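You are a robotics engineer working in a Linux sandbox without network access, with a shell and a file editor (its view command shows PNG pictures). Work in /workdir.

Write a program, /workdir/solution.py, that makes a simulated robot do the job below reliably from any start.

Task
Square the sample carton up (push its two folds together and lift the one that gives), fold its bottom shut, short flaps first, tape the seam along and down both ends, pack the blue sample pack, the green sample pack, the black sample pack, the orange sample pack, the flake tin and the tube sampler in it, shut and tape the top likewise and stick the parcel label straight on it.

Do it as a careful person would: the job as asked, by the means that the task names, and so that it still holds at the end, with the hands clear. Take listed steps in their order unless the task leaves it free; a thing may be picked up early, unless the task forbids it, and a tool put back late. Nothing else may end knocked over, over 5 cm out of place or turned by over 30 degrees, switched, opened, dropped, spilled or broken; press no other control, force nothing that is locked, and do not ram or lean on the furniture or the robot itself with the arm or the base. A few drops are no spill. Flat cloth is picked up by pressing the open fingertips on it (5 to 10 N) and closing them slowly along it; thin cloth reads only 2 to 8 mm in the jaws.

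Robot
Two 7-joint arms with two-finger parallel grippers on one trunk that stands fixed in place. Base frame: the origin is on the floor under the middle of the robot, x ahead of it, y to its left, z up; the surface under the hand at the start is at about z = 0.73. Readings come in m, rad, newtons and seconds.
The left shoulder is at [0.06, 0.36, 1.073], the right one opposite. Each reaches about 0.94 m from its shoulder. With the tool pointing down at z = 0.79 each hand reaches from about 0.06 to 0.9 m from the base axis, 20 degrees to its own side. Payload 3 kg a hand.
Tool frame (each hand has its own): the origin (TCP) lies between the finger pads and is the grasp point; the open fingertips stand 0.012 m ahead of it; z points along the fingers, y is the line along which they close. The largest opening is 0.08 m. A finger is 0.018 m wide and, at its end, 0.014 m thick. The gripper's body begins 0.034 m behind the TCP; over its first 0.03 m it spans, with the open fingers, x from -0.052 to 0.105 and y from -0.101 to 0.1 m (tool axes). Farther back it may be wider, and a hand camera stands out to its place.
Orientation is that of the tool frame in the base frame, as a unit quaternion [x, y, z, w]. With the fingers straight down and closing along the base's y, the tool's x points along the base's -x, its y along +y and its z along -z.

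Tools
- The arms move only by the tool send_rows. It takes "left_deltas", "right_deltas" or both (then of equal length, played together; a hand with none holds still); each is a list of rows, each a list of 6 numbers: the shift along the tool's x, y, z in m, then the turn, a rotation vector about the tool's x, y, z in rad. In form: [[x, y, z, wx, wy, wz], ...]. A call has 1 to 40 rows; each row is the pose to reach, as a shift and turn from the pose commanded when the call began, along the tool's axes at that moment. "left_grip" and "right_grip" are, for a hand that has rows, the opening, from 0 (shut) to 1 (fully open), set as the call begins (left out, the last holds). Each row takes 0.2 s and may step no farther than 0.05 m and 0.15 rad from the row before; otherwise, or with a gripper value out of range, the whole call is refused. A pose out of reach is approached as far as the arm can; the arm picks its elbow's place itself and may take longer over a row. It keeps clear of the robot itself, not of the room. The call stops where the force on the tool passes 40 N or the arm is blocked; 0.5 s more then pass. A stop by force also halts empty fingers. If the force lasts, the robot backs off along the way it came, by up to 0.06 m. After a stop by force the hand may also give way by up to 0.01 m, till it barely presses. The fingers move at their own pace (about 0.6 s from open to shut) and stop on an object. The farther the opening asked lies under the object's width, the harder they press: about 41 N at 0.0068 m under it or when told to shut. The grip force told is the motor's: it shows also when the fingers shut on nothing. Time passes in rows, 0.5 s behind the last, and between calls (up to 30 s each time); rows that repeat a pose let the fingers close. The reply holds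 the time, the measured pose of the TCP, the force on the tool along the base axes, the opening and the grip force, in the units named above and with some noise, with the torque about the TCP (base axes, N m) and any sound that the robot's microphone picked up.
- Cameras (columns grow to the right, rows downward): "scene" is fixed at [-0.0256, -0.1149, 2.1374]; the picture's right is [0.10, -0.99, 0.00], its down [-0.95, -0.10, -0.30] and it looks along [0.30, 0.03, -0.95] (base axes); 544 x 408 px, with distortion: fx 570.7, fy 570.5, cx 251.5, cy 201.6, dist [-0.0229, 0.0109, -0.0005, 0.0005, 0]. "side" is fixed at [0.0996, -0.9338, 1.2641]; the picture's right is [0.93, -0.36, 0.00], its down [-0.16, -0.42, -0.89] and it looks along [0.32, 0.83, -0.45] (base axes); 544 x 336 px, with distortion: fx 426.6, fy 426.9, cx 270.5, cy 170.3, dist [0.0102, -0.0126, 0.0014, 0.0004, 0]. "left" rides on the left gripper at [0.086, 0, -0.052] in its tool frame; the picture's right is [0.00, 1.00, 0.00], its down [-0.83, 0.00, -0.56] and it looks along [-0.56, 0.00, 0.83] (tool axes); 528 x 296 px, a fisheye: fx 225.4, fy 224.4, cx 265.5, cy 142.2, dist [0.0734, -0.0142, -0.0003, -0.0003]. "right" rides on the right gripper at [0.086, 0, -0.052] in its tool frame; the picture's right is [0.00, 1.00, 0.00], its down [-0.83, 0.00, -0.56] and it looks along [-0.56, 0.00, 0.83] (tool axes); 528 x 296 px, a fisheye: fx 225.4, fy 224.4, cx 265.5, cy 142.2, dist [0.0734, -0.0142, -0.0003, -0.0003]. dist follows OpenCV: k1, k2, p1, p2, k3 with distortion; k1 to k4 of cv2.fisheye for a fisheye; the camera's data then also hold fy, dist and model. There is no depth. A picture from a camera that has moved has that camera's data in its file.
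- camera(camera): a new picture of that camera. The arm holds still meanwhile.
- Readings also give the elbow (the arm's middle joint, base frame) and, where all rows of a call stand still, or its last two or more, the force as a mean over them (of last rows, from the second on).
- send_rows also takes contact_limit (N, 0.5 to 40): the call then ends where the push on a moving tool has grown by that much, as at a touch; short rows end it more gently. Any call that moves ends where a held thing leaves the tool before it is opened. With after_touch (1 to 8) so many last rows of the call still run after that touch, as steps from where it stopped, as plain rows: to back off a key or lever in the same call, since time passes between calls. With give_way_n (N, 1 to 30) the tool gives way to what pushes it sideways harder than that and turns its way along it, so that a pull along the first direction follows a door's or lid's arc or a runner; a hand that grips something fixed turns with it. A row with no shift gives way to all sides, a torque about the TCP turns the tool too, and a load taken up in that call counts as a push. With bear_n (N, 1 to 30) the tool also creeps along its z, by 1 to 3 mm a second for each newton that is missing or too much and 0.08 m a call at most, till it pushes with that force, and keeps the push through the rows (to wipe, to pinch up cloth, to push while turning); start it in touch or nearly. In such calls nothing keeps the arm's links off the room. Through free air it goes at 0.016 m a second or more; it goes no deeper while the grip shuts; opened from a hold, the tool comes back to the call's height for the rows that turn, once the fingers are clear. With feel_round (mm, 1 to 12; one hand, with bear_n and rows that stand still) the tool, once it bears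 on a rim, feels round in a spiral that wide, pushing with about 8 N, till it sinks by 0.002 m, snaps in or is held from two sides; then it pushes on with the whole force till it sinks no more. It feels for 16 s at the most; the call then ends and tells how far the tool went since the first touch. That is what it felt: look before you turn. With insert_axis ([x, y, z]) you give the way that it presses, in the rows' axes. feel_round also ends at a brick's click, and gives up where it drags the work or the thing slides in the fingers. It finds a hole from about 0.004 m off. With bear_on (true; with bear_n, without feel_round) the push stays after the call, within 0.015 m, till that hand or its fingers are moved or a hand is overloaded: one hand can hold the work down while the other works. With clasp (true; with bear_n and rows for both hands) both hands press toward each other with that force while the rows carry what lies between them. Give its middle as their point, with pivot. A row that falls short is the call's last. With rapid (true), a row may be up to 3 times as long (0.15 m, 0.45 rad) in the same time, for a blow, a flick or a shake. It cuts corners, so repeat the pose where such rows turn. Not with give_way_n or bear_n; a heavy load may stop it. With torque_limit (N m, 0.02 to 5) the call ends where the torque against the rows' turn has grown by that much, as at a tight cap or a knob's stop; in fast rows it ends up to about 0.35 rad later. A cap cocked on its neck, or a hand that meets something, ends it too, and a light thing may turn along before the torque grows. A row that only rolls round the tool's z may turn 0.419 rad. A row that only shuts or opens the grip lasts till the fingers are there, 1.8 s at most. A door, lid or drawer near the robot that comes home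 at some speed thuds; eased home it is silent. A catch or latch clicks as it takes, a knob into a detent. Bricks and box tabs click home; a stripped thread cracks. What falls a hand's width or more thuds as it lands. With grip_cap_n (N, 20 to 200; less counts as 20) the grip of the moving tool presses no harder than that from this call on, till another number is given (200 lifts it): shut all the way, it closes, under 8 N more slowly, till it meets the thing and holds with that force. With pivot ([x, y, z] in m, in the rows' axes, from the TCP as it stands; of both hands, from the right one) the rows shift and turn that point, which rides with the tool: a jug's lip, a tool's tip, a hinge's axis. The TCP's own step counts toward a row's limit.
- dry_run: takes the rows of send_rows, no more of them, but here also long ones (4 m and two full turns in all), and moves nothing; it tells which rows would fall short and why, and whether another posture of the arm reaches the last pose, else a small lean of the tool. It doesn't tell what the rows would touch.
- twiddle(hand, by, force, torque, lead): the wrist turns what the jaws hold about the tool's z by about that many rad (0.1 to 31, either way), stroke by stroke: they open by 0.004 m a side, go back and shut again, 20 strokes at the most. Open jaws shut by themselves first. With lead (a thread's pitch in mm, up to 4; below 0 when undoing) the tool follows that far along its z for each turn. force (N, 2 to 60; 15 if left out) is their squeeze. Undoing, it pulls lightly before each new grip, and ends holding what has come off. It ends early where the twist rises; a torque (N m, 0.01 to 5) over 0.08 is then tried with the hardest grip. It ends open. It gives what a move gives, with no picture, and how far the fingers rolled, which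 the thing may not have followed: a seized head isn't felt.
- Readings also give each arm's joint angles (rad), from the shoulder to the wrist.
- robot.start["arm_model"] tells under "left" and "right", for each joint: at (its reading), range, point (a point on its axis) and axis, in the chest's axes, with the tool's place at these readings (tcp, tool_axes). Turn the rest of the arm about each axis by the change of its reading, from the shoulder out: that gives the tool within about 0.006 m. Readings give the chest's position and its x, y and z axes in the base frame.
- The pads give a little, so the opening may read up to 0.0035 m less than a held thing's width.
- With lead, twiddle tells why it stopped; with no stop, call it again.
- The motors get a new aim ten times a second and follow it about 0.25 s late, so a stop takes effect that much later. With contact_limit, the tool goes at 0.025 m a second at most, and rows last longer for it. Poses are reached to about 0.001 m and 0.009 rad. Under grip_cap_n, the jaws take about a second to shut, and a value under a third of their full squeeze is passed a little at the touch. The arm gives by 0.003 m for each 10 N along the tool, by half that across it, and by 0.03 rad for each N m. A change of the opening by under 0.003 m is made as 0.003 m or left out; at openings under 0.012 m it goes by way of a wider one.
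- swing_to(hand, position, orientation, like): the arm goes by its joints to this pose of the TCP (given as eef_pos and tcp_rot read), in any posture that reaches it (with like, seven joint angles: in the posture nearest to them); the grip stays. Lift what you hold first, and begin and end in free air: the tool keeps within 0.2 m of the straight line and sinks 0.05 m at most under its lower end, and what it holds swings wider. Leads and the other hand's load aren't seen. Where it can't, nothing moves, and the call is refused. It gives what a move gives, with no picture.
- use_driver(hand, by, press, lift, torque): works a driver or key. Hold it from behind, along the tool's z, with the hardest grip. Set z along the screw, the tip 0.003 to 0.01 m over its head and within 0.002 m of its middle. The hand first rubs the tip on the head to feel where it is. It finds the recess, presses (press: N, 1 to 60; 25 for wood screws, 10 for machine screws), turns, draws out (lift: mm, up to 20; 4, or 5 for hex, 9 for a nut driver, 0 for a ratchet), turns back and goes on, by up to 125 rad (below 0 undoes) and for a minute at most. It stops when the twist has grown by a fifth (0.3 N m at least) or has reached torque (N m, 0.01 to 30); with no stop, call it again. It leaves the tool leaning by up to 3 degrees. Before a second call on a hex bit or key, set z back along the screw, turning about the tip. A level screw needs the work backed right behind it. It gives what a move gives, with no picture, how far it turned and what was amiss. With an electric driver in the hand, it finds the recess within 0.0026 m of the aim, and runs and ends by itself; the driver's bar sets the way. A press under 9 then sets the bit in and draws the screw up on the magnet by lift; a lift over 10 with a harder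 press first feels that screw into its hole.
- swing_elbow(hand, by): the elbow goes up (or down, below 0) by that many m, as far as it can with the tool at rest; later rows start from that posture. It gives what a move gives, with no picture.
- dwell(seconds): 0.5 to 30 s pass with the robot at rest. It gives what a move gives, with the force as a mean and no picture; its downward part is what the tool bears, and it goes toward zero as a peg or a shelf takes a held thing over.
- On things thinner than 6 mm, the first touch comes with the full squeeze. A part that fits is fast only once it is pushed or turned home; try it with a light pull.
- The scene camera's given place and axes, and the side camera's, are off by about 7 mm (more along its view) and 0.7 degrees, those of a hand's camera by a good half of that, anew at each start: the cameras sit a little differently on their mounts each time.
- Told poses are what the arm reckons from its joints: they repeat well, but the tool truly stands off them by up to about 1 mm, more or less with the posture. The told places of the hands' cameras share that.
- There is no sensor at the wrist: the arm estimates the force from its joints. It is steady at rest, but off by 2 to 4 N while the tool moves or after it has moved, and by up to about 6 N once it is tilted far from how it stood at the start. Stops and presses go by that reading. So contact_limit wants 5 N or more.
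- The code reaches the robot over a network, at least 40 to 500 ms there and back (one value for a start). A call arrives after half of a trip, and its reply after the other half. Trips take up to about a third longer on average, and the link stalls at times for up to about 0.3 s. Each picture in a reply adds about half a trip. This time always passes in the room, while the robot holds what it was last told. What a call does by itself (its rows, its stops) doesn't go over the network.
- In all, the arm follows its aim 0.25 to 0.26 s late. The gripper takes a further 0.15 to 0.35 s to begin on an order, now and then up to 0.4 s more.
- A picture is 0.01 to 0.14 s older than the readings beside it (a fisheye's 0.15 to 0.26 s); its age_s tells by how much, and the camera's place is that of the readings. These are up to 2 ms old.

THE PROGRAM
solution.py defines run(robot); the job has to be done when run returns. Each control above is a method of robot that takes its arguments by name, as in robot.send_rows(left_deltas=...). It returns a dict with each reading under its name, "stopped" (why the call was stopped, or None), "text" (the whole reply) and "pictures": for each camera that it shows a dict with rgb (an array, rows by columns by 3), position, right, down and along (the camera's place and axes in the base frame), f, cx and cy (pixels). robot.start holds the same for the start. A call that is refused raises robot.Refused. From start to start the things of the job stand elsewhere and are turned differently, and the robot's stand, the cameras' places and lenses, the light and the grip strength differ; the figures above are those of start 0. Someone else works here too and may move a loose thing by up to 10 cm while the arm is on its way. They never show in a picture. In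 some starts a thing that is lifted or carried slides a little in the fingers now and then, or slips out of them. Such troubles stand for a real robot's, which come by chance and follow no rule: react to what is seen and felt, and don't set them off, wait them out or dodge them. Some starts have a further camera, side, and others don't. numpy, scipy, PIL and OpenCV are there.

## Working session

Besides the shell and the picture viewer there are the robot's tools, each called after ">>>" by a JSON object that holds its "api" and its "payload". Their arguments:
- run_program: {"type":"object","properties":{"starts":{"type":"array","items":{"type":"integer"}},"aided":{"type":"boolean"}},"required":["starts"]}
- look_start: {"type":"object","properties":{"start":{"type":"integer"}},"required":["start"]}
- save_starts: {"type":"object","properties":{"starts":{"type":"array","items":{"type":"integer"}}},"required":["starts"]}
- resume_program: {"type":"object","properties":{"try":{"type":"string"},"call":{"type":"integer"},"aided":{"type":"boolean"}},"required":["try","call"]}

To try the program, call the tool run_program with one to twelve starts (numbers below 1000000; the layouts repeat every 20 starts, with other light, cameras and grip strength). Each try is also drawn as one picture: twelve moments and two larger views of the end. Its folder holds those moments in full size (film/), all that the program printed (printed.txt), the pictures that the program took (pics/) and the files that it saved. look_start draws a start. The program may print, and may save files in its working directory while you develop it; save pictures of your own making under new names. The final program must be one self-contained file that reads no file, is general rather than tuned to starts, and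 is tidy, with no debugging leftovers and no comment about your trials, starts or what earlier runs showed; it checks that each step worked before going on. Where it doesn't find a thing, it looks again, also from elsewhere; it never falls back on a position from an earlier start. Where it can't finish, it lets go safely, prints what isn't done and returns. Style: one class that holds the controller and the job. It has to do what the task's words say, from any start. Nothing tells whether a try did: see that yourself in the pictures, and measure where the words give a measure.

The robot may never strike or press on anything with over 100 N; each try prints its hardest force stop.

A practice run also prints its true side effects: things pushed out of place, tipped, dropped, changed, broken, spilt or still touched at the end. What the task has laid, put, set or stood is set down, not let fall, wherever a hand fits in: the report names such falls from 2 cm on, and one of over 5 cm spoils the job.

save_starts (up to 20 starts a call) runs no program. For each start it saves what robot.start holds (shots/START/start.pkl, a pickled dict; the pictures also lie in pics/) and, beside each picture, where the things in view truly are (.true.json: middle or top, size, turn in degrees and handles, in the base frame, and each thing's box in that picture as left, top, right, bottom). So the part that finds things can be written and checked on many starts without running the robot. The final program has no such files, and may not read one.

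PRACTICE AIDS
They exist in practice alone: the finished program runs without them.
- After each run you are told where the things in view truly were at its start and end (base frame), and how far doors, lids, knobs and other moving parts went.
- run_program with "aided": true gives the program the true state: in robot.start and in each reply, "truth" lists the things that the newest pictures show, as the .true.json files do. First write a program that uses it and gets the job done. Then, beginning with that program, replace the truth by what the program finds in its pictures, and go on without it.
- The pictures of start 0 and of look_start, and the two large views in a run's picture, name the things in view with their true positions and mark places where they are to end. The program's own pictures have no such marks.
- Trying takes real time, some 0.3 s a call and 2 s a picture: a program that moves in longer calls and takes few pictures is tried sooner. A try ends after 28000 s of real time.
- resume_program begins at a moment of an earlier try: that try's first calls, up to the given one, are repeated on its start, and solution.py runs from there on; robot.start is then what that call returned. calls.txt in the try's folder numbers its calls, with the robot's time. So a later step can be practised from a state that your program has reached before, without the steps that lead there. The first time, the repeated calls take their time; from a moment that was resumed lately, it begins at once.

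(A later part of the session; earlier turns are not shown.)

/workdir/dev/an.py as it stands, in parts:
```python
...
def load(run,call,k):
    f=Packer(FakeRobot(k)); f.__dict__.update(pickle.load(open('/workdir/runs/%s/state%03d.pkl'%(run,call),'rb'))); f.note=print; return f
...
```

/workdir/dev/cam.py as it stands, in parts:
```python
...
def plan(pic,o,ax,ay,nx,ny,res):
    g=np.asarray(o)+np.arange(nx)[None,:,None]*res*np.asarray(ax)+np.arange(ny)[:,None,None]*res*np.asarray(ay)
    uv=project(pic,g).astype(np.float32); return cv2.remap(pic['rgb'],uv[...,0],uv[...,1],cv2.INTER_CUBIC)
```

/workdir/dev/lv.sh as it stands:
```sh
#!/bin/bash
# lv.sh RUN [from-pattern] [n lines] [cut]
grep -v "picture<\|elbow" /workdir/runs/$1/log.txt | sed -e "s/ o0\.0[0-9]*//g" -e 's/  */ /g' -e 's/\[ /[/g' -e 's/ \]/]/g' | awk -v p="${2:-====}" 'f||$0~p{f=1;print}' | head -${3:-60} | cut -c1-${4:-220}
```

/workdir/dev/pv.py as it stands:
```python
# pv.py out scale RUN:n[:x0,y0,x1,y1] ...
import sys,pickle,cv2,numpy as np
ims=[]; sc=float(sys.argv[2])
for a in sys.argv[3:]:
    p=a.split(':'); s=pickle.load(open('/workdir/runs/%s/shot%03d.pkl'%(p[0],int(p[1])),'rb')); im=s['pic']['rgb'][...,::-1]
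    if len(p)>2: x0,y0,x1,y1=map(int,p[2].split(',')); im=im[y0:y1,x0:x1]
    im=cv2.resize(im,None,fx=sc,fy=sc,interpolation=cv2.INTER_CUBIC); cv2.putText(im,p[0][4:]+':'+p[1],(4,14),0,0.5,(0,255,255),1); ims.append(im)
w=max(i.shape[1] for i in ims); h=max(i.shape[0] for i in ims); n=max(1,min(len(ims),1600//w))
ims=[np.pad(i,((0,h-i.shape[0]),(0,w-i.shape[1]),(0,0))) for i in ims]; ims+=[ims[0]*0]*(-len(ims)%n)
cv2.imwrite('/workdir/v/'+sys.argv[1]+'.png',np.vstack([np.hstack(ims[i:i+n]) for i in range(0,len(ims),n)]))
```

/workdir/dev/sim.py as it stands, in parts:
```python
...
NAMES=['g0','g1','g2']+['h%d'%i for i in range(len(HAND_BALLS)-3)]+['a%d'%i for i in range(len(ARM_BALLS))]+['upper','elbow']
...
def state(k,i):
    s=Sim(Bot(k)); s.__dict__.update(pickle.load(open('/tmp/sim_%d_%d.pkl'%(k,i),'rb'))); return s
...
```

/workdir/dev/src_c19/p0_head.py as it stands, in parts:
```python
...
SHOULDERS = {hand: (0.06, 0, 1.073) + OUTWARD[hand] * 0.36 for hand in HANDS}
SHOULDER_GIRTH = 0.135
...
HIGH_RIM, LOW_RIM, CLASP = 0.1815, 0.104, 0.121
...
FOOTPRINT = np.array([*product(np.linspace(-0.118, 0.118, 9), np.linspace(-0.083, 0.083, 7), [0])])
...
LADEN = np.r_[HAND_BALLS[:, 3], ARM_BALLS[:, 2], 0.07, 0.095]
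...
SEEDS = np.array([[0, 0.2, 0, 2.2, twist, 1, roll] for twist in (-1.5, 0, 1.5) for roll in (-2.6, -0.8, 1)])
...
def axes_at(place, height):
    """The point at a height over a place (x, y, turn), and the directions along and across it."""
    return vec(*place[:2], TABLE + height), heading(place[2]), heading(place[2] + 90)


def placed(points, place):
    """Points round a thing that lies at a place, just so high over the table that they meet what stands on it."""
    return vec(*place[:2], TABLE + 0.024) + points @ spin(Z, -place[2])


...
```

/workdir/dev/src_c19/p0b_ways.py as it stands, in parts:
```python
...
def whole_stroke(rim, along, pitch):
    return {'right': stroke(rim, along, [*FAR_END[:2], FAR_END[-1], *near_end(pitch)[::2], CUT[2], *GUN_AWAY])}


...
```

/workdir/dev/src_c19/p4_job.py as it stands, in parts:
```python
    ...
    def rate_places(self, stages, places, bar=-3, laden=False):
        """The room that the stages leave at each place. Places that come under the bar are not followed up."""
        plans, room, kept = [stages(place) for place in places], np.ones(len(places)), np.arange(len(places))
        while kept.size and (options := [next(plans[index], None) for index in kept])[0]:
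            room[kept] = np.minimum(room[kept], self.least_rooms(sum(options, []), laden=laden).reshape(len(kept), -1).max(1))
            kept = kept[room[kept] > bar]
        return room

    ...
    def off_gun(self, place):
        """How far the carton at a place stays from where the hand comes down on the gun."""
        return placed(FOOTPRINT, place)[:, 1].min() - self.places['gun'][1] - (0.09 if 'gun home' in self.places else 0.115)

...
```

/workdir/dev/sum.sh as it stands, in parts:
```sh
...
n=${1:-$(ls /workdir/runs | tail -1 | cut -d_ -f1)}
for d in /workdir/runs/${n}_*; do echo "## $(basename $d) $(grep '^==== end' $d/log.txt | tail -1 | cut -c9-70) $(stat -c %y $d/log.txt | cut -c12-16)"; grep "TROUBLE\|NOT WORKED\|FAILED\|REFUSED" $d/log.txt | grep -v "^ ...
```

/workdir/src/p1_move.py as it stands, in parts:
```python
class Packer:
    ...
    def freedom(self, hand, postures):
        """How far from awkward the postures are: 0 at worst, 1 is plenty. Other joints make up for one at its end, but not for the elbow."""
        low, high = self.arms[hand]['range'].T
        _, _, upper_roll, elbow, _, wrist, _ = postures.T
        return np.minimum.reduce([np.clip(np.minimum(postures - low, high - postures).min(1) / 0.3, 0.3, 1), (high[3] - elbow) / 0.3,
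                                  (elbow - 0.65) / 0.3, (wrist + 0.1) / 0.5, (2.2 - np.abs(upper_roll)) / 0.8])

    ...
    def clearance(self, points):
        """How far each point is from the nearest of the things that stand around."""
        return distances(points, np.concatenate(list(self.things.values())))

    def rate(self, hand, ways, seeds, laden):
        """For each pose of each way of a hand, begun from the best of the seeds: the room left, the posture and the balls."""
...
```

```bash
cd /workdir; dev/lv.sh 083_start71 "#393 " 14 330 | grep -v "back_off"; dev/lv.sh 083_start42 "==== 17 " 150 250 | grep -v "back_off\|^carton\|^ T" | head -75
```

```text
#393 814s fold_top l p[0.4932 0.0107 0.8279] F[-4.9 -0.1 21.3] r p[0.4664 -0.0651 0.8532] F[3. -2.5 7.6] 
 T bT=86
#394 817s bear<fold_top l p[0.4932 0.0107 0.8279] F[-3.7 -0.5 19.8] r p[0.4665 -0.0647 0.8496] F[1.6 0.2 17.2] 
 T bT=91 pack0+1=0.067,0.004,0.748,y-2,t0 tin2+1=0.054,0.003,0.794,y-2,t1 pler2-1=-0.027,0.003,0.798,y-2,t1
#395 820s fold_top l p[0.5376 0.1324 0.8667] F[0.4 0.3 0.5] r p[0.4665 -0.0647 0.8499] F[-0.8 -2.3 18.8] 
 T bT=90 fT=-60 lT=90 rT=90
#396 826s fold_top l p[0.4954 0.0152 0.8519] F[-1.4 0.4 4.7] stopped in row 25 (left hand): the force on the tool passed its limit at 40 N (the readings are from after the stop); the commanded pose is now the measured one
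 T bT=88 fT=87
TROUBLE shutting the top stopped in row 25 (left hand): the force on the tool passed its limit at 40 N (the readings are from after the stop); the commanded pose is now the measured one
 T fT=39 c=[0.522,0.049,0.782],-22.0,90 in=[0.491,-0.027,0.738]
 T bT=46 lT=87 rT=87 c=[0.515,0.044,0.782],-21.0,90 in=[0.486,-0.032,0.738]
#399 832s glide<rise<park l p[0.5002 0.0295 1.0777] F[-1.5 -0.2 -2.4] 
==== 17 taping the top
places 314 [0.3697 -0.0823 70.] 0.202
rank ((slice(5, 8, 2), 0.072, [(0.085, 0.12, 15), (0.085, 0.065, 15), (0.085, 0.009, 15), (0.085, 0.006, 15), (0.085, 0.004, 15), (0.085, 0.002, 15)], [(0.085, 0.1, 15)]), 180) [0.2157 0.2274 0.0009 -0.6475]
rank (180,) [0.2157 -0.6475]
#404 1075s glide<approach<begin l p[0.3469 -0.0542 0.9659] F[2.3 -1.2 1.3] r p[0.5122 -0.1178 0.9658] F[0.5 1.7 0.6] 
#407 1079s work<slide_for<tape_seam l p[0.3459 -0.0563 0.9101] F[1.4 -1.8 0.6] r p[0.5115 -0.1175 0.9107] F[0.1 1.1 0.4] 
#408 1082s work<slide_for<tape_seam l p[0.3465 -0.0568 0.8497] F[-0.3 -3.1 6.7] r p[0.5115 -0.1178 0.85] F[-0.4 1.9 4.] 
#409 1084s work<slide_for<tape_seam 
#410 1091s work<slide_for<tape_seam l p[0.3978 -0.0014 0.8493] F[-2.6 -0.2 6.6] r p[0.3386 -0.1652 0.8491] F[2.7 -0.6 4.6] 
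#411 1093s work<slide_for<tape_seam l p[0.3998 -0.0006 0.9455] F[0.8 -0.4 -0.6] r p[0.3387 -0.1646 0.9468] F[-0.3 1. -0.1] 
rank (90,) [1. 0.7202 1. -1.4969]
#412 1096s glide<approach<begin l p[0.4333 0.0268 1.0545] F[0.5 -1. -0.3] r p[0.433 -0.1924 1.055] F[-0.1 2.8 -1.5] 
places 314 [0.3697 -0.0823 70.] 0.202
rank ((slice(4, 8, 2), 0.08, [(0.09, 0.12, 20), (0.068, 0.055, 20), (0.054, 0.018, 20), (0.051, 0.008, 20), (0.051, 0.005, 20), (0.051, 0.003, 20)], [(0.06, 0.06, 20), (0.1, 0.13, 20)]), 0) [0.9288 0.5299 0.1723 -2.3907]
rank (0,) [0.9288 0.5299]
#416 1110s glide<approach<begin l p[0.4706 -0.1102 0.9651] F[1.5 -1. -0.1] r p[0.2863 -0.0692 0.9661] F[0.7 2.3 1.] 
#421 1118s work<slide_for<tape_seam l p[0.4492 -0.1062 0.9006] F[0.1 -2.2 0.2] r p[0.3071 -0.0748 0.9001] F[-0.2 1.5 1.3] 
#422 1120s work<slide_for<tape_seam l p[0.4314 -0.1029 0.8521] F[-3.2 3. 10.] r p[0.3251 -0.0785 0.8496] F[2.8 -4.1 10.2] 
#423 1122s work<slide_for<tape_seam l p[0.4314 -0.1029 0.852] F[-3.5 3.3 10.3] r p[0.3251 -0.0785 0.8496] F[2.7 -3.6 10.] 
#424 1124s work<slide_for<tape_seam l p[0.4222 -0.1019 0.8517] F[2.5 1. 7.8] r p[0.3173 -0.0644 0.8495] F[-0.1 -3.3 8.] 
#425 1126s work<slide_for<tape_seam l p[0.4673 -0.1174 0.9758] F[-0.4 -1.2 0.5] r p[0.2711 -0.0469 0.975] F[1.5 2. -0.6] 
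rank (90,) [1. 0.7175 1. -1.4969]
#426 1130s glide<approach<begin l p[0.37 0.0455 1.053] F[0.6 -2.4 -0.2] r p[0.3698 -0.2087 1.053] F[-1. 0.1 -1.] 
places 314 [0.3687 -0.0819 70.7639] 0.107
#429 1138s glide<rise<park l p[0.3702 0.0453 1.0794] F[-0.3 -1.1 0.6] 
#430 1143s glide<park<approach l p[0.4212 0.499 1.1006] F[-0.4 -1.6 0.9] 
#431 1146s glide<approach<see_gun r p[0.3836 -0.3617 0.886] F[-0.7 1. 0.2] 
gun [0.4477 -0.3362 3.5771] 0.834 0.958
rank (array([0.4477, -0.3362, 3.5771]),) [0.0915 0.1533]
#433 1150s close_on_gun<take_gun<tape_seam r p[0.3715 -0.3677 0.7987] F[-0.7 0.4 0.5] 
#434 1153s close_on_gun<take_gun<tape_seam r p[0.3809 -0.3667 0.7568] F[0.4 0.6 0.6] 
#435 1156s squeeze<close_on_gun<take_gun r p[0.3806 -0.3667 0.757] F[1.2 2.1 -1.3] 
#436 1158s take_gun<tape_seam r p[0.3808 -0.3665 0.8067] F[0. 0.6 -2.4] g36 M[0.21 0.23 0.02] 
#437 1161s take_gun<tape_seam r p[0.3806 -0.3668 1.1067] F[-0.7 0.3 -5.] g36 M[0.15 0.18 -0.09] 
#438 1165s glide<approach<tape_seam r p[0.4205 0.0782 1.1073] F[-0.8 1. -4.1] g36 M[0.4 -0.42 -0.05] 
droop 0.026 -1.797
rank (180, 25, -1) [-0.1528 -0.2033 -0.2033 -0.5175]
rank (180, 25, -1) [-0.0882]
#440 1169s swing<approach<begin l p[0.3269 0.1883 1.0147] F[0.4 -0.1 -0.7] stopped (right hand): the force on the tool passed its limit at 41 N (the readings are from after the stop); the commanded pose is now the measured one
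#441 1170s swing<approach<begin l p[0.3302 0.1734 1.0106] F[0.2 -1. 0.2] stopped in row 2 (right hand): the force on the tool passed its limit at 40 N (the readings are from after the stop); the commanded pose is now the measured one
TROUBLE taping the top stopped in row 2 (right hand): the force on the tool passed its limit at 40 N (the readings are from after the stop); the commanded pose is now the measured one
#444 1180s glide<park<approach l p[0.4203 0.5008 1.1002] F[0.2 -1.1 -1.2] 
#445 1184s glide<approach<put_gun_back r p[0.3769 -0.3626 1.1061] F[0. 0.9 -4.] g36 M[0.26 0.24 0.] 
#448 1197s squeeze<release<put_gun_back r p[0.3796 -0.3614 0.7569] F[-0.6 0.8 0.6] 
#451 1203s glide<rise<park r p[0.3747 -0.3623 1.0798] F[0.1 2.3 1.4] 
rank (90,) [1. 1. 0.6966 -1.4969]
#454 1210s glide<approach<begin l p[0.3677 0.0449 1.0475] F[0.9 -0.4 0.3] r p[0.3672 -0.2089 1.0499] F[-0.7 -0.1 -1.] 
NOT WORKED taping the top
places 314 [0.3447 -0.0823 70.] 0.107
rank ((slice(4, 8, 2), 0.08, [(0.09, 0.12, 20), (0.068, 0.055, 20), (0.054, 0.018, 20), (0.051, 0.008, 20), (0.051, 0.005, 20), (0.051, 0.003, 20)], [(0.06, 0.06, 20), (0.1, 0.13, 20)]), 0) [0.9217 0.605 0.0885 -2.4471]
rank (0,) [0.9217 0.605]
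#457 1220s glide<approach<begin l p[0.2799 -0.0508 0.9661] F[0.5 -0.3 1.6] r p[0.4572 -0.1129 0.9654] F[-0.5 1.8 0.7] 
#460 1224s work<slide_for<tape_seam l p[0.3005 -0.0579 0.9002] F[0.5 -0.3 1.7] r p[0.4374 -0.1057 0.8996] F[0. 1.9 0.6] 
#461 1227s work<slide_for<tape_seam l p[0.3178 -0.0636 0.8519] F[2.3 -1.9 10.3] r p[0.4197 -0.0997 0.8512] F[-6.7 -0.5 10.] 
#462 1228s work<slide_for<tape_seam l p[0.3178 -0.0636 0.8518] F[2.3 -2. 10.5] r p[0.4197 -0.0997 0.8511] F[-6.5 -0.4 10.] 
#463 1230s work<slide_for<tape_seam l p[0.2951 -0.0634 0.8515] F[5.8 -0.8 7.6] r p[0.3987 -0.101 0.8511] F[3.5 -0.6 8.7] 
#464 1232s work<slide_for<tape_seam l p[0.2469 -0.0457 0.9748] F[-0.2 -0.8 -0.8] r p[0.443 -0.1179 0.9752] F[-2.8 1.6 0.5] 
rank (90,) [0.8884 1. 0.5439 -1.4969]
#465 1236s glide<approach<begin l p[0.3445 0.0451 1.0506] F[-0.2 -0.6 0.5] r p[0.3449 -0.2085 1.0513] F[0.3 -0.1 -0.7] 
places 314 [0.3463 -0.0824 70.2571] 0.37
#468 1244s glide<rise<park l p[0.3443 0.0455 1.0803] F[1.2 -1.6 -0.5] 
#469 1247s glide<park<approach l p[0.4205 0.5003 1.099] F[1.1 -2.2 -0.5] 
#471 1253s glide<approach<see_gun r p[0.3849 -0.3616 0.8874] F[-1.1 1.7 -1.3] 
gun [0.4468 -0.3331 3.848] 0.833 0.971
rank (array([0.4468, -0.3331, 3.848]),) [0.1337 0.1533]
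#473 1256s close_on_gun<take_gun<tape_seam r p[0.3706 -0.3646 0.7988] F[0.1 1.1 0.7] 
#474 1260s close_on_gun<take_gun<tape_seam r p[0.3806 -0.3637 0.7573] F[0.4 1.2 -0.5] 
#475 1262s squeeze<close_on_gun<take_gun r p[0.3803 -0.3636 0.7568] F[-0.7 1.1 1.9] 
#476 1264s take_gun<tape_seam r p[0.3798 -0.3631 0.8064] F[0.6 1.9 -3.5] g36 M[0.36 0.37 -0.1] 
#477 1268s take_gun<tape_seam r p[0.379 -0.3644 1.1069] F[-0.3 3.4 -4.5] g36 M[0.43 0.18 -0.07] 
#478 1271s glide<approach<tape_seam r p[0.4019 0.0749 1.1095] F[0.8 -0.5 -4.2] g36 M[0.42 -0.49 0.24] 
droop 0.025 -2.643
rank (180, 0, -1) [0.4 0.24 0.0863 0.0863]
rank (180, 0, -1) [0.7176]
#480 1279s glide<approach<begin l p[0.3215 -0.1535 0.9441] F[0.7 -1.4 1.4] 
```

```bash
cd /workdir; dev/lv.sh 083_start42 "#480 " 150 230 | grep -v "back_off\|^carton\|^ T" | grep -B3 "TROUBLE" | cut -c1-230; cat > /tmp/ex.py <<'EOF'
import sys; sys.argv=['x']
exec(open('/workdir/dev/sim.py').read())
def job(a):
    k,step,pitch=a
    s=state(k,step); rim=HIGH_RIM if step==5 else LOW_RIM
    board,gun=s.places['board'],s.places['gun']; out=['## layout %d rim %.3f pitch %d board %s leaflet %s gun %s'%(k,rim,pitch,board,s.places['leaflet'],gun)]
    for turn in (-90,-70,-50,-35,-20,-10,0,10,20,30,40,50,60,70,85):
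        grid=np.array([*product(board[0]+np.arange(-0.075,0.11,0.0125),np.arange(board[1]-0.2,gun[1]+0.14,-0.02),[turn])])
        P=grid[[s.off_gun(p)>0 and s.clearance(placed(FOOTPRINT,p)).min()>0.012 for p in grid]]
        if not len(P): continue
        r=s.rate_places(lambda p:iter([[whole_stroke(*axes_at(p,rim)[:2],pitch)]]),P,laden=True)
        top=np.argsort(-r)[:6]
        full=s.rate_places(partial(taping_stages,rim,pitch),P[top],laden=True)
        out.append('%4d stroke %.2f at %s; all %.2f at %s'%(turn,r[top[0]],P[top[0]][:2],full.max(),P[top[full.argmax()]][:2]))
    return '\n'.join(out)
from multiprocessing import Pool
with Pool(2) as p:
    for r in p.imap(job,[(2,16,38),(2,5,17),(5,16,17),(5,5,17)]): print(r,flush=True)
EOF
time python3 /tmp/ex.py
```

```text
#497 1316s roll<tape_seam l p[0.3227 -0.1543 0.8467] F[-1.5 3.3 22.2] r p[0.3876 0.0328 1.0226] F[0.6 3.9 -1.6] g36 M[0.43 -0.46 -0.28] heard: rip
#498 1319s roll<tape_seam l p[0.3228 -0.1543 0.8467] F[-1.2 3.6 22.1] r p[0.3725 -0.0097 1.0248] F[-0.4 1.9 4.3] g36 M[0.5 -0.56 0.09] heard: rip
#499 1322s stand_back<tape_seam l p[0.2848 -0.0316 0.9633] F[-0.1 -1.9 0.2] stopped in row 10 (left hand): the force on the tool passed its limit at 40 N (the readings are from after the stop); the commanded pose is now the measur
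TROUBLE taping the top stopped in row 10 (left hand): the force on the tool passed its limit at 40 N (the readings are from after the stop); the commanded pose is now the measured one
--
rank (180, 0, -1) [0.5633]
#526 1400s swing<approach<begin l p[0.3436 0.1501 1.0357] F[-1.4 -1.8 -0.6] stopped (right hand): the force on the tool passed its limit at 42 N (the readings are from after the stop); the commanded pose is now the measured one
#527 1401s swing<approach<begin l p[0.3418 0.119 1.0258] F[1. -3.1 0.6] stopped in row 3 (right hand): the force on the tool passed its limit at 43 N (the readings are from after the stop); the commanded pose is now the measured o
TROUBLE taping the top stopped in row 3 (right hand): the force on the tool passed its limit at 43 N (the readings are from after the stop); the commanded pose is now the measured one
--
#571 1520s roll<tape_seam l p[0.3229 -0.1563 0.8469] F[-1. 1.3 21.3] r p[0.3888 0.0322 1.0222] F[0.2 1.9 -2.2] g36 M[0.43 -0.5 -0.13] heard: rip
#572 1522s roll<tape_seam l p[0.3229 -0.1563 0.8469] F[-0.7 1.3 21.3] r p[0.3739 -0.0084 1.0246] F[-0.3 3. 7.] g36 M[0.53 -0.26 -0.14] heard: rip
#573 1525s stand_back<tape_seam l p[0.2866 -0.0251 0.9667] F[0.4 -0.6 -0.2] stopped in row 10 (left hand): the force on the tool passed its limit at 48 N (the readings are from after the stop) (hand on the other arm); the commande
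TROUBLE taping the top stopped in row 10 (left hand): the force on the tool passed its limit at 48 N (the readings are from after the stop) (hand on the other arm); the commanded pose is now the measured one
## layout 2 rim 0.104 pitch 38 board [0.394 0.255 2.294] leaflet [ 0.621  0.106 -9.319] gun [ 0.444 -0.327  5.617]
 -90 stroke 0.40 at [0.456 0.055]; all -0.36 at [0.431 0.055]
 -70 stroke 0.36 at [0.369 0.055]; all 0.32 at [0.369 0.055]
 -50 stroke -2.00 at [0.331 0.055]; all -2.00 at [0.331 0.055]
 -35 stroke -2.00 at [0.331 0.055]; all -2.00 at [0.331 0.055]
 -20 stroke -2.00 at [0.331 0.055]; all -2.00 at [0.331 0.055]
 -10 stroke -0.86 at [ 0.431 -0.005]; all -0.86 at [ 0.431 -0.005]
   0 stroke 0.17 at [0.406 0.055]; all 0.17 at [0.406 0.055]
  10 stroke 0.04 at [0.419 0.055]; all 0.04 at [0.419 0.055]
  20 stroke -0.34 at [0.406 0.055]; all -0.34 at [0.406 0.055]
  30 stroke 0.00 at [ 0.394 -0.065]; all 0.00 at [ 0.394 -0.065]
  40 stroke 0.21 at [0.356 0.015]; all 0.21 at [0.356 0.015]
  50 stroke 0.05 at [0.356 0.015]; all 0.05 at [0.356 0.015]
  60 stroke 0.14 at [ 0.356 -0.025]; all 0.14 at [ 0.356 -0.025]
  70 stroke 0.40 at [ 0.356 -0.065]; all 0.11 at [ 0.356 -0.045]
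  85 stroke 0.40 at [ 0.369 -0.085]; all -0.27 at [ 0.356 -0.105]
## layout 2 rim 0.181 pitch 17 board [0.394 0.255 2.294] leaflet [ 0.621  0.106 -9.319] gun [ 0.424 -0.327  5.617]
 -90 stroke 0.73 at [0.494 0.015]; all -2.57 at [ 0.494 -0.005]
 -70 stroke -2.00 at [ 0.319 -0.025]; all -2.00 at [ 0.319 -0.025]
 -50 stroke -2.00 at [ 0.331 -0.025]; all -2.00 at [ 0.331 -0.025]
 -35 stroke -2.00 at [ 0.331 -0.025]; all -2.00 at [ 0.331 -0.025]
 -20 stroke -0.30 at [ 0.344 -0.025]; all -0.39 at [ 0.331 -0.005]
 -10 stroke -0.78 at [ 0.469 -0.005]; all -0.78 at [ 0.469 -0.005]
   0 stroke 0.00 at [0.444 0.035]; all 0.00 at [0.444 0.035]
  10 stroke -2.00 at [0.319 0.015]; all -2.00 at [0.319 0.015]
  20 stroke -2.00 at [0.331 0.015]; all -2.00 at [0.331 0.015]
  30 stroke -0.22 at [ 0.444 -0.045]; all -0.22 at [ 0.444 -0.045]
  40 stroke -0.21 at [ 0.456 -0.005]; all -0.21 at [ 0.456 -0.005]
  50 stroke -0.17 at [ 0.456 -0.025]; all -0.17 at [ 0.456 -0.025]
  60 stroke 0.18 at [ 0.406 -0.025]; all -0.36 at [ 0.394 -0.025]
  70 stroke 1.00 at [ 0.369 -0.025]; all -0.93 at [ 0.369 -0.025]
  85 stroke 1.00 at [ 0.319 -0.005]; all -1.16 at [ 0.319 -0.085]
## layout 5 rim 0.104 pitch 17 board [0.378 0.21  1.472] leaflet [ 0.602 -0.027  3.238] gun [ 0.452 -0.368  3.153]
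 -90 stroke 0.40 at [0.453 0.01 ]; all -0.65 at [0.453 0.01 ]
 -70 stroke 0.07 at [0.365 0.01 ]; all 0.07 at [0.365 0.01 ]
 -50 stroke -2.00 at [0.328 0.01 ]; all -2.00 at [0.328 0.01 ]
 -35 stroke -2.00 at [0.34 0.01]; all -2.00 at [0.34 0.01]
 -20 stroke -2.00 at [0.328 0.01 ]; all -2.00 at [0.328 0.01 ]
 -10 stroke -0.63 at [0.428 0.01 ]; all -0.63 at [0.428 0.01 ]
   0 stroke -1.70 at [0.465 0.01 ]; all -1.70 at [0.465 0.01 ]
  10 stroke -2.00 at [0.328 0.01 ]; all -2.00 at [0.328 0.01 ]
  20 stroke -1.20 at [ 0.453 -0.01 ]; all -1.20 at [ 0.453 -0.01 ]
  30 stroke -0.38 at [0.403 0.01 ]; all -0.38 at [0.403 0.01 ]
  40 stroke -0.50 at [0.378 0.01 ]; all -0.50 at [0.378 0.01 ]
  50 stroke -0.93 at [0.39 0.01]; all -0.93 at [0.39 0.01]
  60 stroke 0.02 at [ 0.365 -0.13 ]; all 0.02 at [ 0.365 -0.13 ]
  70 stroke 0.16 at [ 0.365 -0.13 ]; all 0.07 at [ 0.365 -0.13 ]
  85 stroke 0.40 at [ 0.303 -0.15 ]; all -0.27 at [ 0.328 -0.15 ]
## layout 5 rim 0.181 pitch 17 board [0.378 0.21  1.472] leaflet [ 0.602 -0.027  3.238] gun [ 0.432 -0.398  3.153]
 -90 stroke 0.36 at [ 0.478 -0.03 ]; all -2.70 at [ 0.465 -0.03 ]
 -70 stroke -2.00 at [ 0.315 -0.07 ]; all -2.00 at [ 0.315 -0.07 ]
 -50 stroke -2.00 at [ 0.328 -0.07 ]; all -2.00 at [ 0.328 -0.07 ]
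 -35 stroke -0.30 at [ 0.415 -0.11 ]; all -0.32 at [ 0.403 -0.11 ]
 -20 stroke -2.00 at [ 0.328 -0.05 ]; all -2.00 at [ 0.328 -0.05 ]
 -10 stroke -2.00 at [ 0.328 -0.03 ]; all -2.00 at [ 0.328 -0.03 ]
   0 stroke -2.00 at [ 0.315 -0.01 ]; all -2.00 at [ 0.315 -0.01 ]
  10 stroke -2.00 at [ 0.328 -0.03 ]; all -2.00 at [ 0.328 -0.03 ]
  20 stroke -0.47 at [ 0.465 -0.11 ]; all -0.47 at [ 0.465 -0.11 ]
  30 stroke -0.32 at [ 0.453 -0.05 ]; all -0.32 at [ 0.453 -0.05 ]
  40 stroke -0.78 at [ 0.453 -0.05 ]; all -0.78 at [ 0.453 -0.05 ]
  50 stroke -0.30 at [ 0.453 -0.07 ]; all -0.30 at [ 0.453 -0.07 ]
  60 stroke 0.57 at [ 0.39 -0.13]; all -0.23 at [ 0.39 -0.11]
  70 stroke 1.00 at [ 0.353 -0.09 ]; all -0.31 at [ 0.353 -0.09 ]
  85 stroke 1.00 at [ 0.303 -0.05 ]; all -0.54 at [ 0.303 -0.05 ]
real	0m32.247s
user	1m1.442s
sys	0m0.964s
```

```bash
cd /workdir; cat > /tmp/ex.py <<'EOF'
import sys; sys.argv=['x']
exec(open('/workdir/dev/sim.py').read())
def terms(s,plan):
    h='right'; way=plan[h]
    room,post,t=s.rate(h,[way],SEEDS,True); q=post[:,0]; t=t[:,0]; lo,hi=s.arms[h]['range'].T
    g=s.clearance(t)-LADEN; i,j=np.unravel_index(g.argmin(),g.shape)
    own=(np.linalg.norm((t[:,:3]-SHOULDERS[h])[...,:2],axis=2)-SHOULDER_GIRTH-LADEN[:3]).min()
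    return 'elb %.2f thing %.0f(%s@%d) own %.0f free %.2f'%((hi[3]-q[:,3]).min(),g.min()*1000,NAMES[j],i,own*1000,s.freedom(h,q).min())
def job(a):
    k,step,pitch=a
    s=state(k,step); rim=HIGH_RIM if step==5 else LOW_RIM
    board,gun=s.places['board'],s.places['gun']; out=['## layout %d rim %.3f pitch %d board %s leaflet %s gun %s'%(k,rim,pitch,board,s.places['leaflet'],gun)]
    for turn in (-20,-10,0,10,20,30,40,50):
        grid=np.array([*product(board[0]+np.arange(-0.075,0.11,0.01),np.arange(board[1]-0.2,gun[1]+0.14,-0.015),[turn])])
        P=grid[[s.off_gun(p)>0 and s.clearance(placed(FOOTPRINT,p)).min()>0.012 for p in grid]]
        if not len(P): continue
        r=s.rate_places(lambda p:iter([[whole_stroke(*axes_at(p,rim)[:2],pitch)]]),P,laden=True)
        b=P[r.argmax()]
        if r.max()>-1: out.append('%4d stroke %.2f at %s; %s'%(turn,r.max(),b[:2],terms(s,whole_stroke(*axes_at(b,rim)[:2],pitch))))
    return '\n'.join(out)
from multiprocessing import Pool
with Pool(2) as p:
    for r in p.imap(job,[(k,st,p) for k in (5,2) for st in (5,16) for p in (20,38)]): print(r,flush=True)
EOF
time python3 /tmp/ex.py
```

```text
## layout 5 rim 0.181 pitch 20 board [0.378 0.21  1.472] leaflet [ 0.602 -0.027  3.238] gun [ 0.432 -0.398  3.153]
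 -20 stroke -0.30 at [ 0.333 -0.035]; elb 0.00 thing 77(g1@6) own 206 free -0.11
 -10 stroke 0.00 at [ 0.433 -0.02 ]; elb 0.00 thing 4(g0@1) own 222 free 0.00
   0 stroke -0.91 at [ 0.473 -0.005]; elb 0.00 thing -36(g0@1) own 204 free 0.00
  20 stroke 0.00 at [ 0.453 -0.095]; elb 0.00 thing -6(g0@1) own -9 free 0.00
  30 stroke -0.21 at [ 0.443 -0.05 ]; elb 0.02 thing -14(h16@1) own -15 free 0.06
  40 stroke -0.55 at [ 0.453 -0.05 ]; elb 0.25 thing -21(h16@1) own -25 free 0.83
  50 stroke -0.21 at [ 0.463 -0.125]; elb 0.56 thing -15(h15@1) own 15 free 1.00
## layout 5 rim 0.181 pitch 38 board [0.378 0.21  1.472] leaflet [ 0.602 -0.027  3.238] gun [ 0.432 -0.398  3.153]
 -20 stroke 0.00 at [ 0.463 -0.095]; elb 0.00 thing -8(g0@1) own 212 free 0.00
 -10 stroke 0.00 at [ 0.413 -0.02 ]; elb 0.00 thing 22(g0@1) own 221 free 0.00
   0 stroke 0.00 at [ 0.383 -0.005]; elb 0.00 thing 44(g0@1) own 194 free 0.00
  10 stroke 0.01 at [ 0.453 -0.17 ]; elb 0.00 thing -9(g0@1) own 4 free 0.01
  20 stroke 0.03 at [ 0.453 -0.14 ]; elb 0.01 thing -3(g0@1) own -7 free 0.03
  30 stroke 0.19 at [ 0.423 -0.08 ]; elb 0.06 thing 2(h16@1) own -3 free 0.19
  40 stroke 0.10 at [ 0.413 -0.05 ]; elb 0.20 thing -6(h16@1) own -1 free 0.67
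  50 stroke 0.08 at [ 0.403 -0.065]; elb 0.37 thing -5(h16@1) own -7 free 1.00
## layout 5 rim 0.104 pitch 20 board [0.378 0.21  1.472] leaflet [ 0.602 -0.027  3.238] gun [ 0.452 -0.368  3.153]
 -10 stroke -0.60 at [0.423 0.01 ]; elb 0.07 thing -23(g0@1) own 245 free -0.60
  30 stroke -0.38 at [0.403 0.01 ]; elb 0.00 thing -20(h16@1) own 32 free 0.00
  40 stroke -0.33 at [0.383 0.01 ]; elb 0.09 thing -19(h16@1) own -17 free 0.30
  50 stroke -0.87 at [0.383 0.01 ]; elb 0.26 thing -27(h16@1) own -35 free 0.88
## layout 5 rim 0.104 pitch 38 board [0.378 0.21  1.472] leaflet [ 0.602 -0.027  3.238] gun [ 0.452 -0.368  3.153]
 -10 stroke -0.75 at [ 0.433 -0.005]; elb 0.01 thing -31(g0@1) own 243 free 0.05
   0 stroke -0.33 at [0.413 0.01 ]; elb 0.00 thing -19(g0@1) own 219 free 0.00
  20 stroke -0.12 at [ 0.423 -0.125]; elb 0.00 thing -13(g0@1) own -11 free 0.00
  30 stroke 0.00 at [ 0.373 -0.05 ]; elb 0.00 thing 3(g1@1) own 3 free 0.00
  40 stroke 0.14 at [ 0.363 -0.02 ]; elb 0.07 thing -5(g1@1) own -5 free 0.24
  50 stroke 0.03 at [0.343 0.01 ]; elb 0.19 thing -8(g1@1) own -4 free 0.64
## layout 2 rim 0.181 pitch 20 board [0.394 0.255 2.294] leaflet [ 0.621  0.106 -9.319] gun [ 0.424 -0.327  5.617]
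 -20 stroke -0.30 at [ 0.329 -0.035]; elb 0.00 thing 73(a1@1) own 205 free -0.09
 -10 stroke -0.78 at [ 0.469 -0.005]; elb 0.03 thing -32(g0@1) own 252 free 0.11
   0 stroke 0.00 at [0.449 0.04 ]; elb 0.00 thing -6(g0@1) own 248 free 0.00
  30 stroke -0.00 at [ 0.419 -0.035]; elb 0.00 thing -6(h16@1) own -9 free 0.00
  40 stroke -0.24 at [ 0.459 -0.005]; elb 0.25 thing -16(h15@1) own 9 free 0.83
  50 stroke -0.17 at [ 0.459 -0.02 ]; elb 0.46 thing -14(h15@1) own 14 free 1.00
## layout 2 rim 0.181 pitch 38 board [0.394 0.255 2.294] leaflet [ 0.621  0.106 -9.319] gun [ 0.424 -0.327  5.617]
 -20 stroke -0.30 at [ 0.329 -0.035]; elb 0.00 thing 73(a1@1) own 205 free -0.09
 -10 stroke 0.17 at [0.439 0.01 ]; elb 0.06 thing -4(g0@1) own 260 free 0.22
   0 stroke 0.11 at [0.449 0.04 ]; elb 0.04 thing -6(g0@1) own 254 free 0.13
  10 stroke 0.04 at [0.409 0.025]; elb 0.01 thing 36(g0@1) own 179 free 0.04
  30 stroke 0.27 at [ 0.439 -0.08 ]; elb 0.10 thing -1(h15@1) own 7 free 0.32
  40 stroke 0.31 at [ 0.389 -0.02 ]; elb 0.11 thing 0(h16@1) own 8 free 0.38
  50 stroke 0.37 at [ 0.389 -0.02 ]; elb 0.31 thing 2(h16@1) own 4 free 1.00
## layout 2 rim 0.104 pitch 20 board [0.394 0.255 2.294] leaflet [ 0.621  0.106 -9.319] gun [ 0.444 -0.327  5.617]
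 -10 stroke -0.64 at [0.429 0.025]; elb 0.12 thing -28(g0@1) own 262 free -0.52
   0 stroke 0.17 at [0.409 0.055]; elb 0.05 thing -3(g0@1) own 249 free 0.17
  10 stroke -0.12 at [0.429 0.055]; elb 0.00 thing -13(g0@1) own 198 free 0.01
  20 stroke -0.71 at [0.419 0.055]; elb 0.00 thing -30(h16@1) own 136 free 0.00
  30 stroke -0.31 at [0.389 0.055]; elb 0.00 thing -18(h16@1) own 76 free 0.01
  40 stroke 0.09 at [0.359 0.025]; elb 0.03 thing -4(g1@1) own -6 free 0.10
  50 stroke 0.03 at [0.369 0.055]; elb 0.24 thing -8(g1@1) own -6 free 0.79
## layout 2 rim 0.104 pitch 38 board [0.394 0.255 2.294] leaflet [ 0.621  0.106 -9.319] gun [ 0.444 -0.327  5.617]
 -10 stroke -0.78 at [ 0.429 -0.005]; elb 0.01 thing -32(g0@1) own 242 free 0.05
   0 stroke 0.18 at [0.409 0.055]; elb 0.05 thing -3(g0@1) own 260 free 0.18
  10 stroke 0.04 at [0.419 0.055]; elb 0.01 thing -4(g0@1) own 210 free 0.04
  20 stroke -0.31 at [ 0.419 -0.11 ]; elb 0.00 thing -18(h11@1) own 1 free 0.00
  30 stroke 0.04 at [ 0.399 -0.065]; elb 0.01 thing -7(h15@1) own -2 free 0.04
  40 stroke 0.16 at [0.359 0.025]; elb 0.07 thing -4(g1@1) own 37 free 0.24
  50 stroke 0.08 at [0.359 0.01 ]; elb 0.24 thing -6(g1@1) own 5 free 0.80
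real	0m28.507s
user	0m53.042s
sys	0m1.691s
```

```bash
cd /workdir; grep -n "held thing left" runs/083_start44/log.txt | head -2 | cut -c1-60; dev/lv.sh 083_start44 "==== 6 " 400 250 | grep -v "^carton" | grep -B8 -A42 "TROUBLE taping" | cut -c1-250
```

```text
338:#177 455s put_gun_back<tape_seam  r p[ 0.431  -0.341   0
340:TROUBLE taping the bottom stopped in row 14 (right hand)
#172 439s roll<tape_seam l p[0.5357 0.0058 0.9284] F[-3.8 0.3 23.] r p[0.2817 -0.1832 1.011] F[1.5 0.8 -0.5] g23 M[0.16 -0.04 0.59] 
#173 441s roll<tape_seam l p[0.5357 0.0058 0.9284] F[-4.4 1.2 23.4] r p[0.2945 -0.176 1.1704] F[1.4 0.1 -1.4] g23 M[0.1 -0.08 0.6] 
#174 444s stand_back<tape_seam l p[0.5348 0.2063 1.0669] F[-1.7 1. -2.4] 
 T c=[0.448,0.009,0.861],-150.0,90 in=[0.489,-0.061,0.906]
#175 448s glide<park<stand_back l p[0.421 0.5011 1.0899] F[-0.2 0.8 -0.7] 
#176 451s glide<approach<put_gun_back r p[0.4312 -0.3413 1.1076] F[-0.9 -0.3 -4.2] g23 M[0.04 0.22 0.03] 
#177 455s put_gun_back<tape_seam r p[0.431 -0.341 0.8596] F[0. -2.1 0.5] g17 M[-0.3 0.01 0.02] heard: thud / stopped in row 14 (right hand): the held thing left the tool; the commanded pose is now the measured one
 T bT=1
TROUBLE taping the bottom stopped in row 14 (right hand): the held thing left the tool; the commanded pose is now the measured one
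#178 457s back_off<back_off l p[0.4206 0.5086 1.1655] F[-0.9 2.3 -1.4] 
#179 460s back_off<back_off r p[0.4312 -0.3492 0.935] F[-0.2 -1.4 -0.9] 
#180 461s glide<park<approach l p[0.4203 0.4998 1.0997] F[-1.3 1.3 -0.2] 
#181 463s glide<approach<see_gun r p[0.4304 -0.3399 0.887] F[-0.8 -1.6 1.] 
gun [0.4563 -0.3571 17.8411] 0.293 0.169
rank (210,) [0.559 0.4676 0.3035]
#183 466s glide<approach<begin r p[0.2873 -0.2568 1.0778] F[-0.4 -1.3 -0.2] 
gun [0.3346 -0.3983 44.8009] 0.357 0.12
#186 472s glide<approach<see_gun r p[0.4298 -0.3387 0.887] F[-1.6 -1.8 -0.2] 
gun [0.457 -0.3577 17.7033] 0.296 0.185
rank (210,) [0.559 0.4676 0.3002]
#188 475s glide<approach<begin r p[0.2861 -0.2578 1.0773] F[-0.3 -1.1 0.3] 
gun [0.3336 -0.4028 -180.2329] 0.359 0.109
#190 479s glide<approach<see_gun r p[0.43 -0.3404 0.8869] F[-0.2 -2.4 0.] 
gun [0.4566 -0.3569 17.9312] 0.293 0.169
rank (210,) [0.559 0.4676 0.3002]
#192 483s glide<approach<begin r p[0.2859 -0.2589 1.0783] F[0.2 -1.1 0.9] 
gun [0.3322 -0.4021 -180.306] 0.358 0.109
#194 487s glide<approach<see_gun r p[0.4299 -0.3394 0.8868] F[-0.5 -0.6 0.5] 
gun [0.4568 -0.3577 17.4612] 0.298 0.2
rank (210,) [0.559 0.4676 0.3002]
#196 490s glide<approach<begin r p[0.2861 -0.259 1.0767] F[-0.1 -1.7 0.2] 
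gun [0.3329 -0.4005 -181.2382] 0.357 0.13
#198 493s glide<park<back_off r p[0.4201 -0.4991 1.0986] F[-1.1 -0.5 0.7] 
rank (120,) [1. 1. 1. -1.4969]
#200 498s glide<approach<begin l p[0.4281 0.0464 1.113] F[-0.6 0.9 -1.2] r p[0.4253 -0.174 1.1105] F[0.1 -2.2 0.4] 
tape [0.28 0.3 0.32 0.31 0.31 0.31 0.32 0.32 0.33 0.35 0.36 0.37 0.39 0.4 0.41 0.43 0.45 0.48 0.5 0.5 0.48]
==== end 6 taping the bottom True call 202 cpu 12.902
==== 7 turning the carton over
#203 503s glide<park<approach l p[0.4194 0.5007 1.1003] F[-0.9 1.3 -1.2] 
#204 505s glide<approach<see_gun r p[0.4295 -0.3395 0.8865] F[0.1 -0.9 0.7] 
gun [0.4571 -0.3574 17.8986] 0.296 0.169
rank (210,) [0.559 0.4676 0.3035]
#206 509s glide<approach<begin r p[0.2872 -0.2564 1.0777] F[-1.1 -2.5 1.2] 
gun [0.3069 -0.4232 -175.705] 0.357 0.133
#208 513s glide<approach<see_gun r p[0.4288 -0.3405 0.8862] F[-1.7 -1.3 0.3] 
gun [0.4565 -0.3571 28.8988] 0.293 0.189
rank (210,) [0.559 0.4676 0.3035]
#210 516s glide<approach<begin r p[0.2871 -0.257 1.0779] F[0.2 -1.8 0.2] 
gun [0.3332 -0.4023 -180.4949] 0.364 0.12
#212 520s glide<approach<see_gun r p[0.4298 -0.3397 0.887] F[-1.2 -0.9 1.] 
gun [0.4568 -0.3576 17.6204] 0.297 0.185
```

View /workdir/runs/083_start44/film.png

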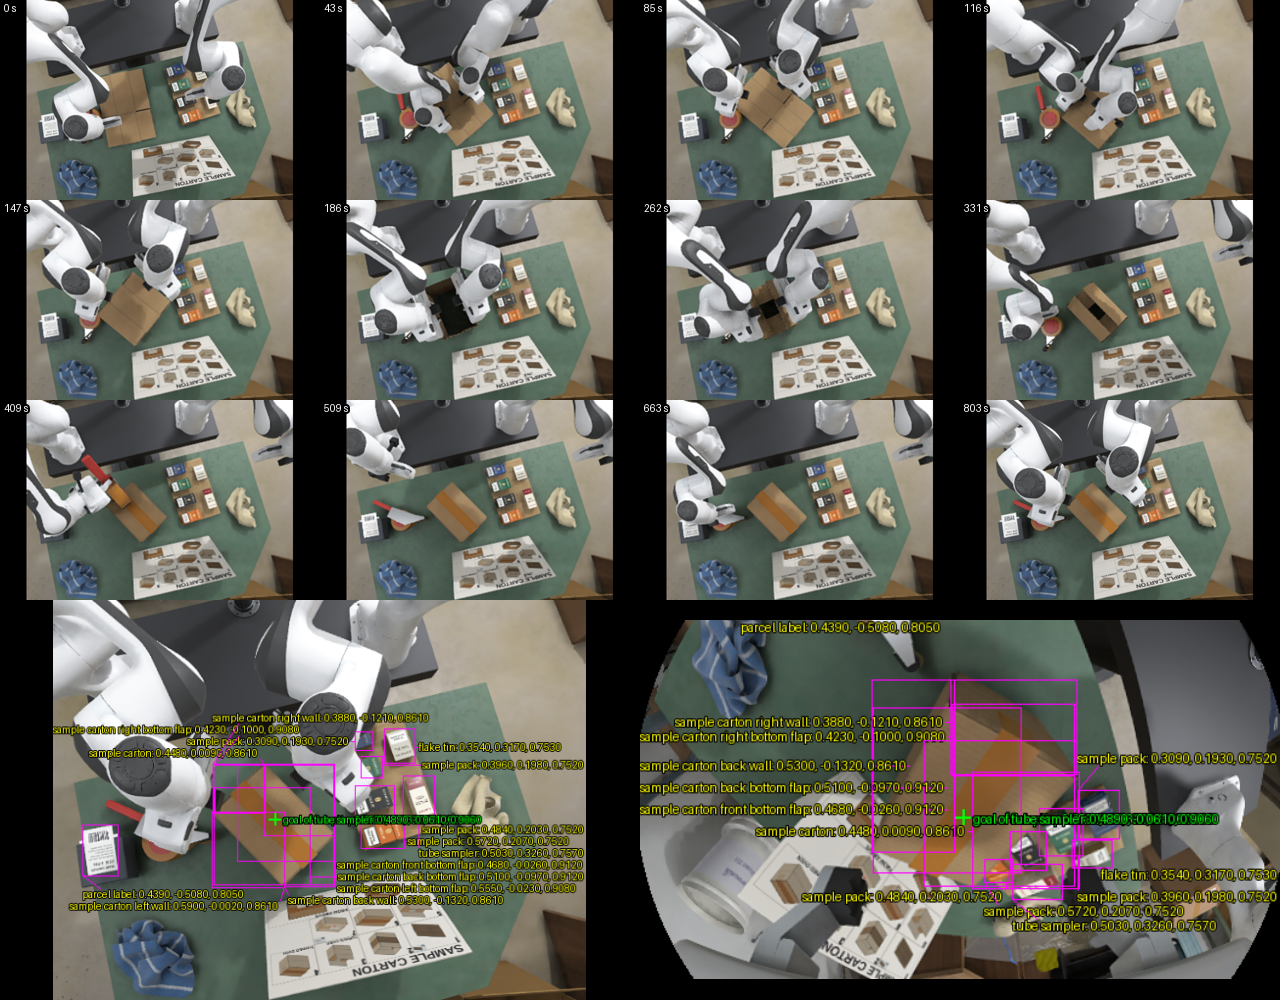

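```bash
cd /workdir; grep -H "^#.*held thing left" runs/*/log.txt | sed 's/runs\///; s/\/log.txt//; s/; the commanded.*//; s/ o0\.[0-9]*//; s/  */ /g' | cut -c1-210; ls -d runs/0[78]* | wc -l
```

```text
068_start6:#259 576s take_goods<pack_one<pack l p[0.6113 0.165 0.985 ] F[-2.4 0. -0.5] heard: thud / stopped in row 7 (left hand): the held thing left the tool
069_start6:#263 572s take_goods<pack l p[0.613 0.1646 0.9368] F[-3. 1.1 -0.7] stopped in row 6 (left hand): the held thing left the tool
073_start6:#345 756s take_gun<tape_seam r p[ 0.4555 -0.4145 0.8069] F[-1. -1.1 1.3] stopped in row 6 (right hand): the held thing left the tool
073_start6:#346 757s back_off<back_off l p[0.4187 0.4998 1.1117] F[-1.1 -0.7 -0.8] stopped in row 2 (right hand): the held thing left the tool
078_start10:#170 389s put_gun_back<tape_seam r p[ 0.4231 -0.2702 0.9421] F[ 1.4 -0.2 0.2] heard: thud / stopped in row 7 (right hand): the held thing left the tool
078_start17:#322 667s take_goods<pack l p[0.5115 0.2813 0.9493] F[-0.5 -2.4 1.5] heard: thud / stopped in row 7 (left hand): the held thing left the tool
080_start40:#236 527s put_gun_back<tape_seam r p[ 0.3678 -0.3599 1.0027] F[ 1. -2.5 0.8] g28 M[-0.32 0.1 0.09] heard: thud / stopped in row 6 (right hand): the held thing left the tool
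080_start44:#557 1331s put_gun_back<back_off<back_off r p[ 0.4313 -0.3389 0.8675] F[-0.2 -0.5 0.2] g18 M[-0.08 0.11 0.02] stopped in row 14 (right hand): the held thing left the tool
080_start49:#323 714s glide<approach<over_stack l p[0.5989 0.1722 0.9826] F[0.9 0.2 0.3] heard: thud / stopped in row 4 (left hand): the held thing left the tool
080_start58:#275 608s glide<approach<over_stack l p[0.4915 0.2028 0.9835] F[ 0.7 1.2 -1.1] heard: thud / stopped in row 3 (left hand): the held thing left the tool
080_start68:#302 637s glide<approach<over_stack l p[0.4477 0.0744 0.9824] F[ 1.8 1.1 -1.8] heard: thud / stopped in row 5 (left hand): the held thing left the tool
081_start40:#380 781s take_goods<pack l p[0.3104 0.3147 0.8667] F[ 0.3 1. -1.8] stopped in row 4 (left hand): the held thing left the tool
081_start40:#403 817s squeeze<grip_gently<take_goods l p[0.3063 0.3126 0.764 ] F[-1.4 0.7 2.3] stopped in row 6 (left hand): the held thing left the tool
081_start43:#111 278s take_gun<tape_seam r p[ 0.4592 -0.302 1.1083] F[ 2.3 -1.8 -2. ] g24 M[-0.05 0.25 -0.22] heard: thud / stopped in row 11 (right hand): the held thing left the tool
081_start43:#343 793s glide<approach<over_stack l p[0.4408 0.1812 0.9837] F[-0.1 -0.5 0.4] heard: thud / stopped in row 7 (left hand): the held thing left the tool
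081_start44:#260 656s take_gun<tape_seam r p[ 0.4309 -0.3431 0.8061] F[-0.3 -1.3 0.3] g17 M[-0.17 0.03 0.01] stopped in row 6 (right hand): the held thing left the tool
081_start44:#289 720s take_gun<tape_seam r p[ 0.4324 -0.3407 0.9292] F[-0.6 -0.8 -0.8] g18 M[-0.11 0.03 0.08] heard: thud / stopped in row 5 (right hand): the held thing left the tool
081_start47:#123 266s take_gun<tape_seam r p[ 0.4173 -0.2546 0.8992] F[ 1.6 -0.9 2. ] g16 M[-0.09 0.17 0.08] stopped in row 4 (right hand): the held thing left the tool
081_start47:#164 341s take_gun<tape_seam r p[ 0.4194 -0.2547 1.0507] F[-0.7 1.3 1.2] g16 M[0.14 0.01 0.17] heard: thud / stopped in row 10 (right hand): the held thing left the tool
083_start44:#177 455s put_gun_back<tape_seam r p[ 0.431 -0.341 0.8596] F[ 0. -2.1 0.5] g17 M[-0.3 0.01 0.02] heard: thud / stopped in row 14 (right hand): the held thing left the tool
083_start71:#322 633s squeeze<grip_gently<take_goods l p[0.3459 0.4236 0.7639] F[ 0.1 -0.9 -0.5] stopped in row 6 (left hand): the held thing left the tool
083_start75:#267 585s squeeze<grip_gently<take_goods l p[0.3576 0.3087 0.7639] F[-1.1 -1.1 0.2] stopped in row 6 (left hand): the held thing left the tool
86
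```

```bash
cd /workdir; python3 dev/pv.py g 1.2 083_start44:182 083_start44:184 083_start44:199 2>&1 | tail -2; ls runs/083_start44/shot* | sed -n 55,75p | tr '\n' ' '; python3 - <<'EOF'
import pickle
for n in (182,184):
    s=pickle.load(open('/workdir/runs/083_start44/shot%03d.pkl'%n,'rb'))
    print([t for t in s['truth'] if 'gun' in t['name']])
EOF
```

```text
                                  ~~~~^^^^^^^^^^^^^^^^^^^^^^^^^^^^^^^^^^^^^^^^^^^^^^^^^^^^^^^
FileNotFoundError: [Errno 2] No such file or directory: '/workdir/runs/083_start44/shot184.pkl'
runs/083_start44/shot209.pkl runs/083_start44/shot211.pkl runs/083_start44/shot213.pkl runs/083_start44/shot215.pkl runs/083_start44/shot217.pkl runs/083_start44/shot219.pkl runs/083_start44/shot224.pkl runs/083_start44/shot226.pkl runs/083_start44/shot228.pkl runs/083_start44/shot230.pkl runs/083_start44/shot232.pkl runs/083_start44/shot234.pkl runs/083_start44/shot236.pkl runs/083_start44/shot238.pkl runs/083_start44/shot241.pkl runs/083_start44/shot242.pkl runs/083_start44/shot245.pkl runs/083_start44/shot247.pkl runs/083_start44/shot249.pkl runs/083_start44/shot251.pkl runs/083_start44/shot253.pkl [{'name': 'red tape gun', 'centre': [0.422, -0.378, 0.757], 'size': [0.307, 0.125, 0.058], 'yaw': 52.0, 'tilt': 176, 'foot_top_z': [0.717, 0.798], 'handles': [[0.351, -0.441, 0.751]]}]Traceback (most recent call last):
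  File "<stdin>", line 3, in <module>
FileNotFoundError: [Errno 2] No such file or directory: '/workdir/runs/083_start44/shot184.pkl'
```

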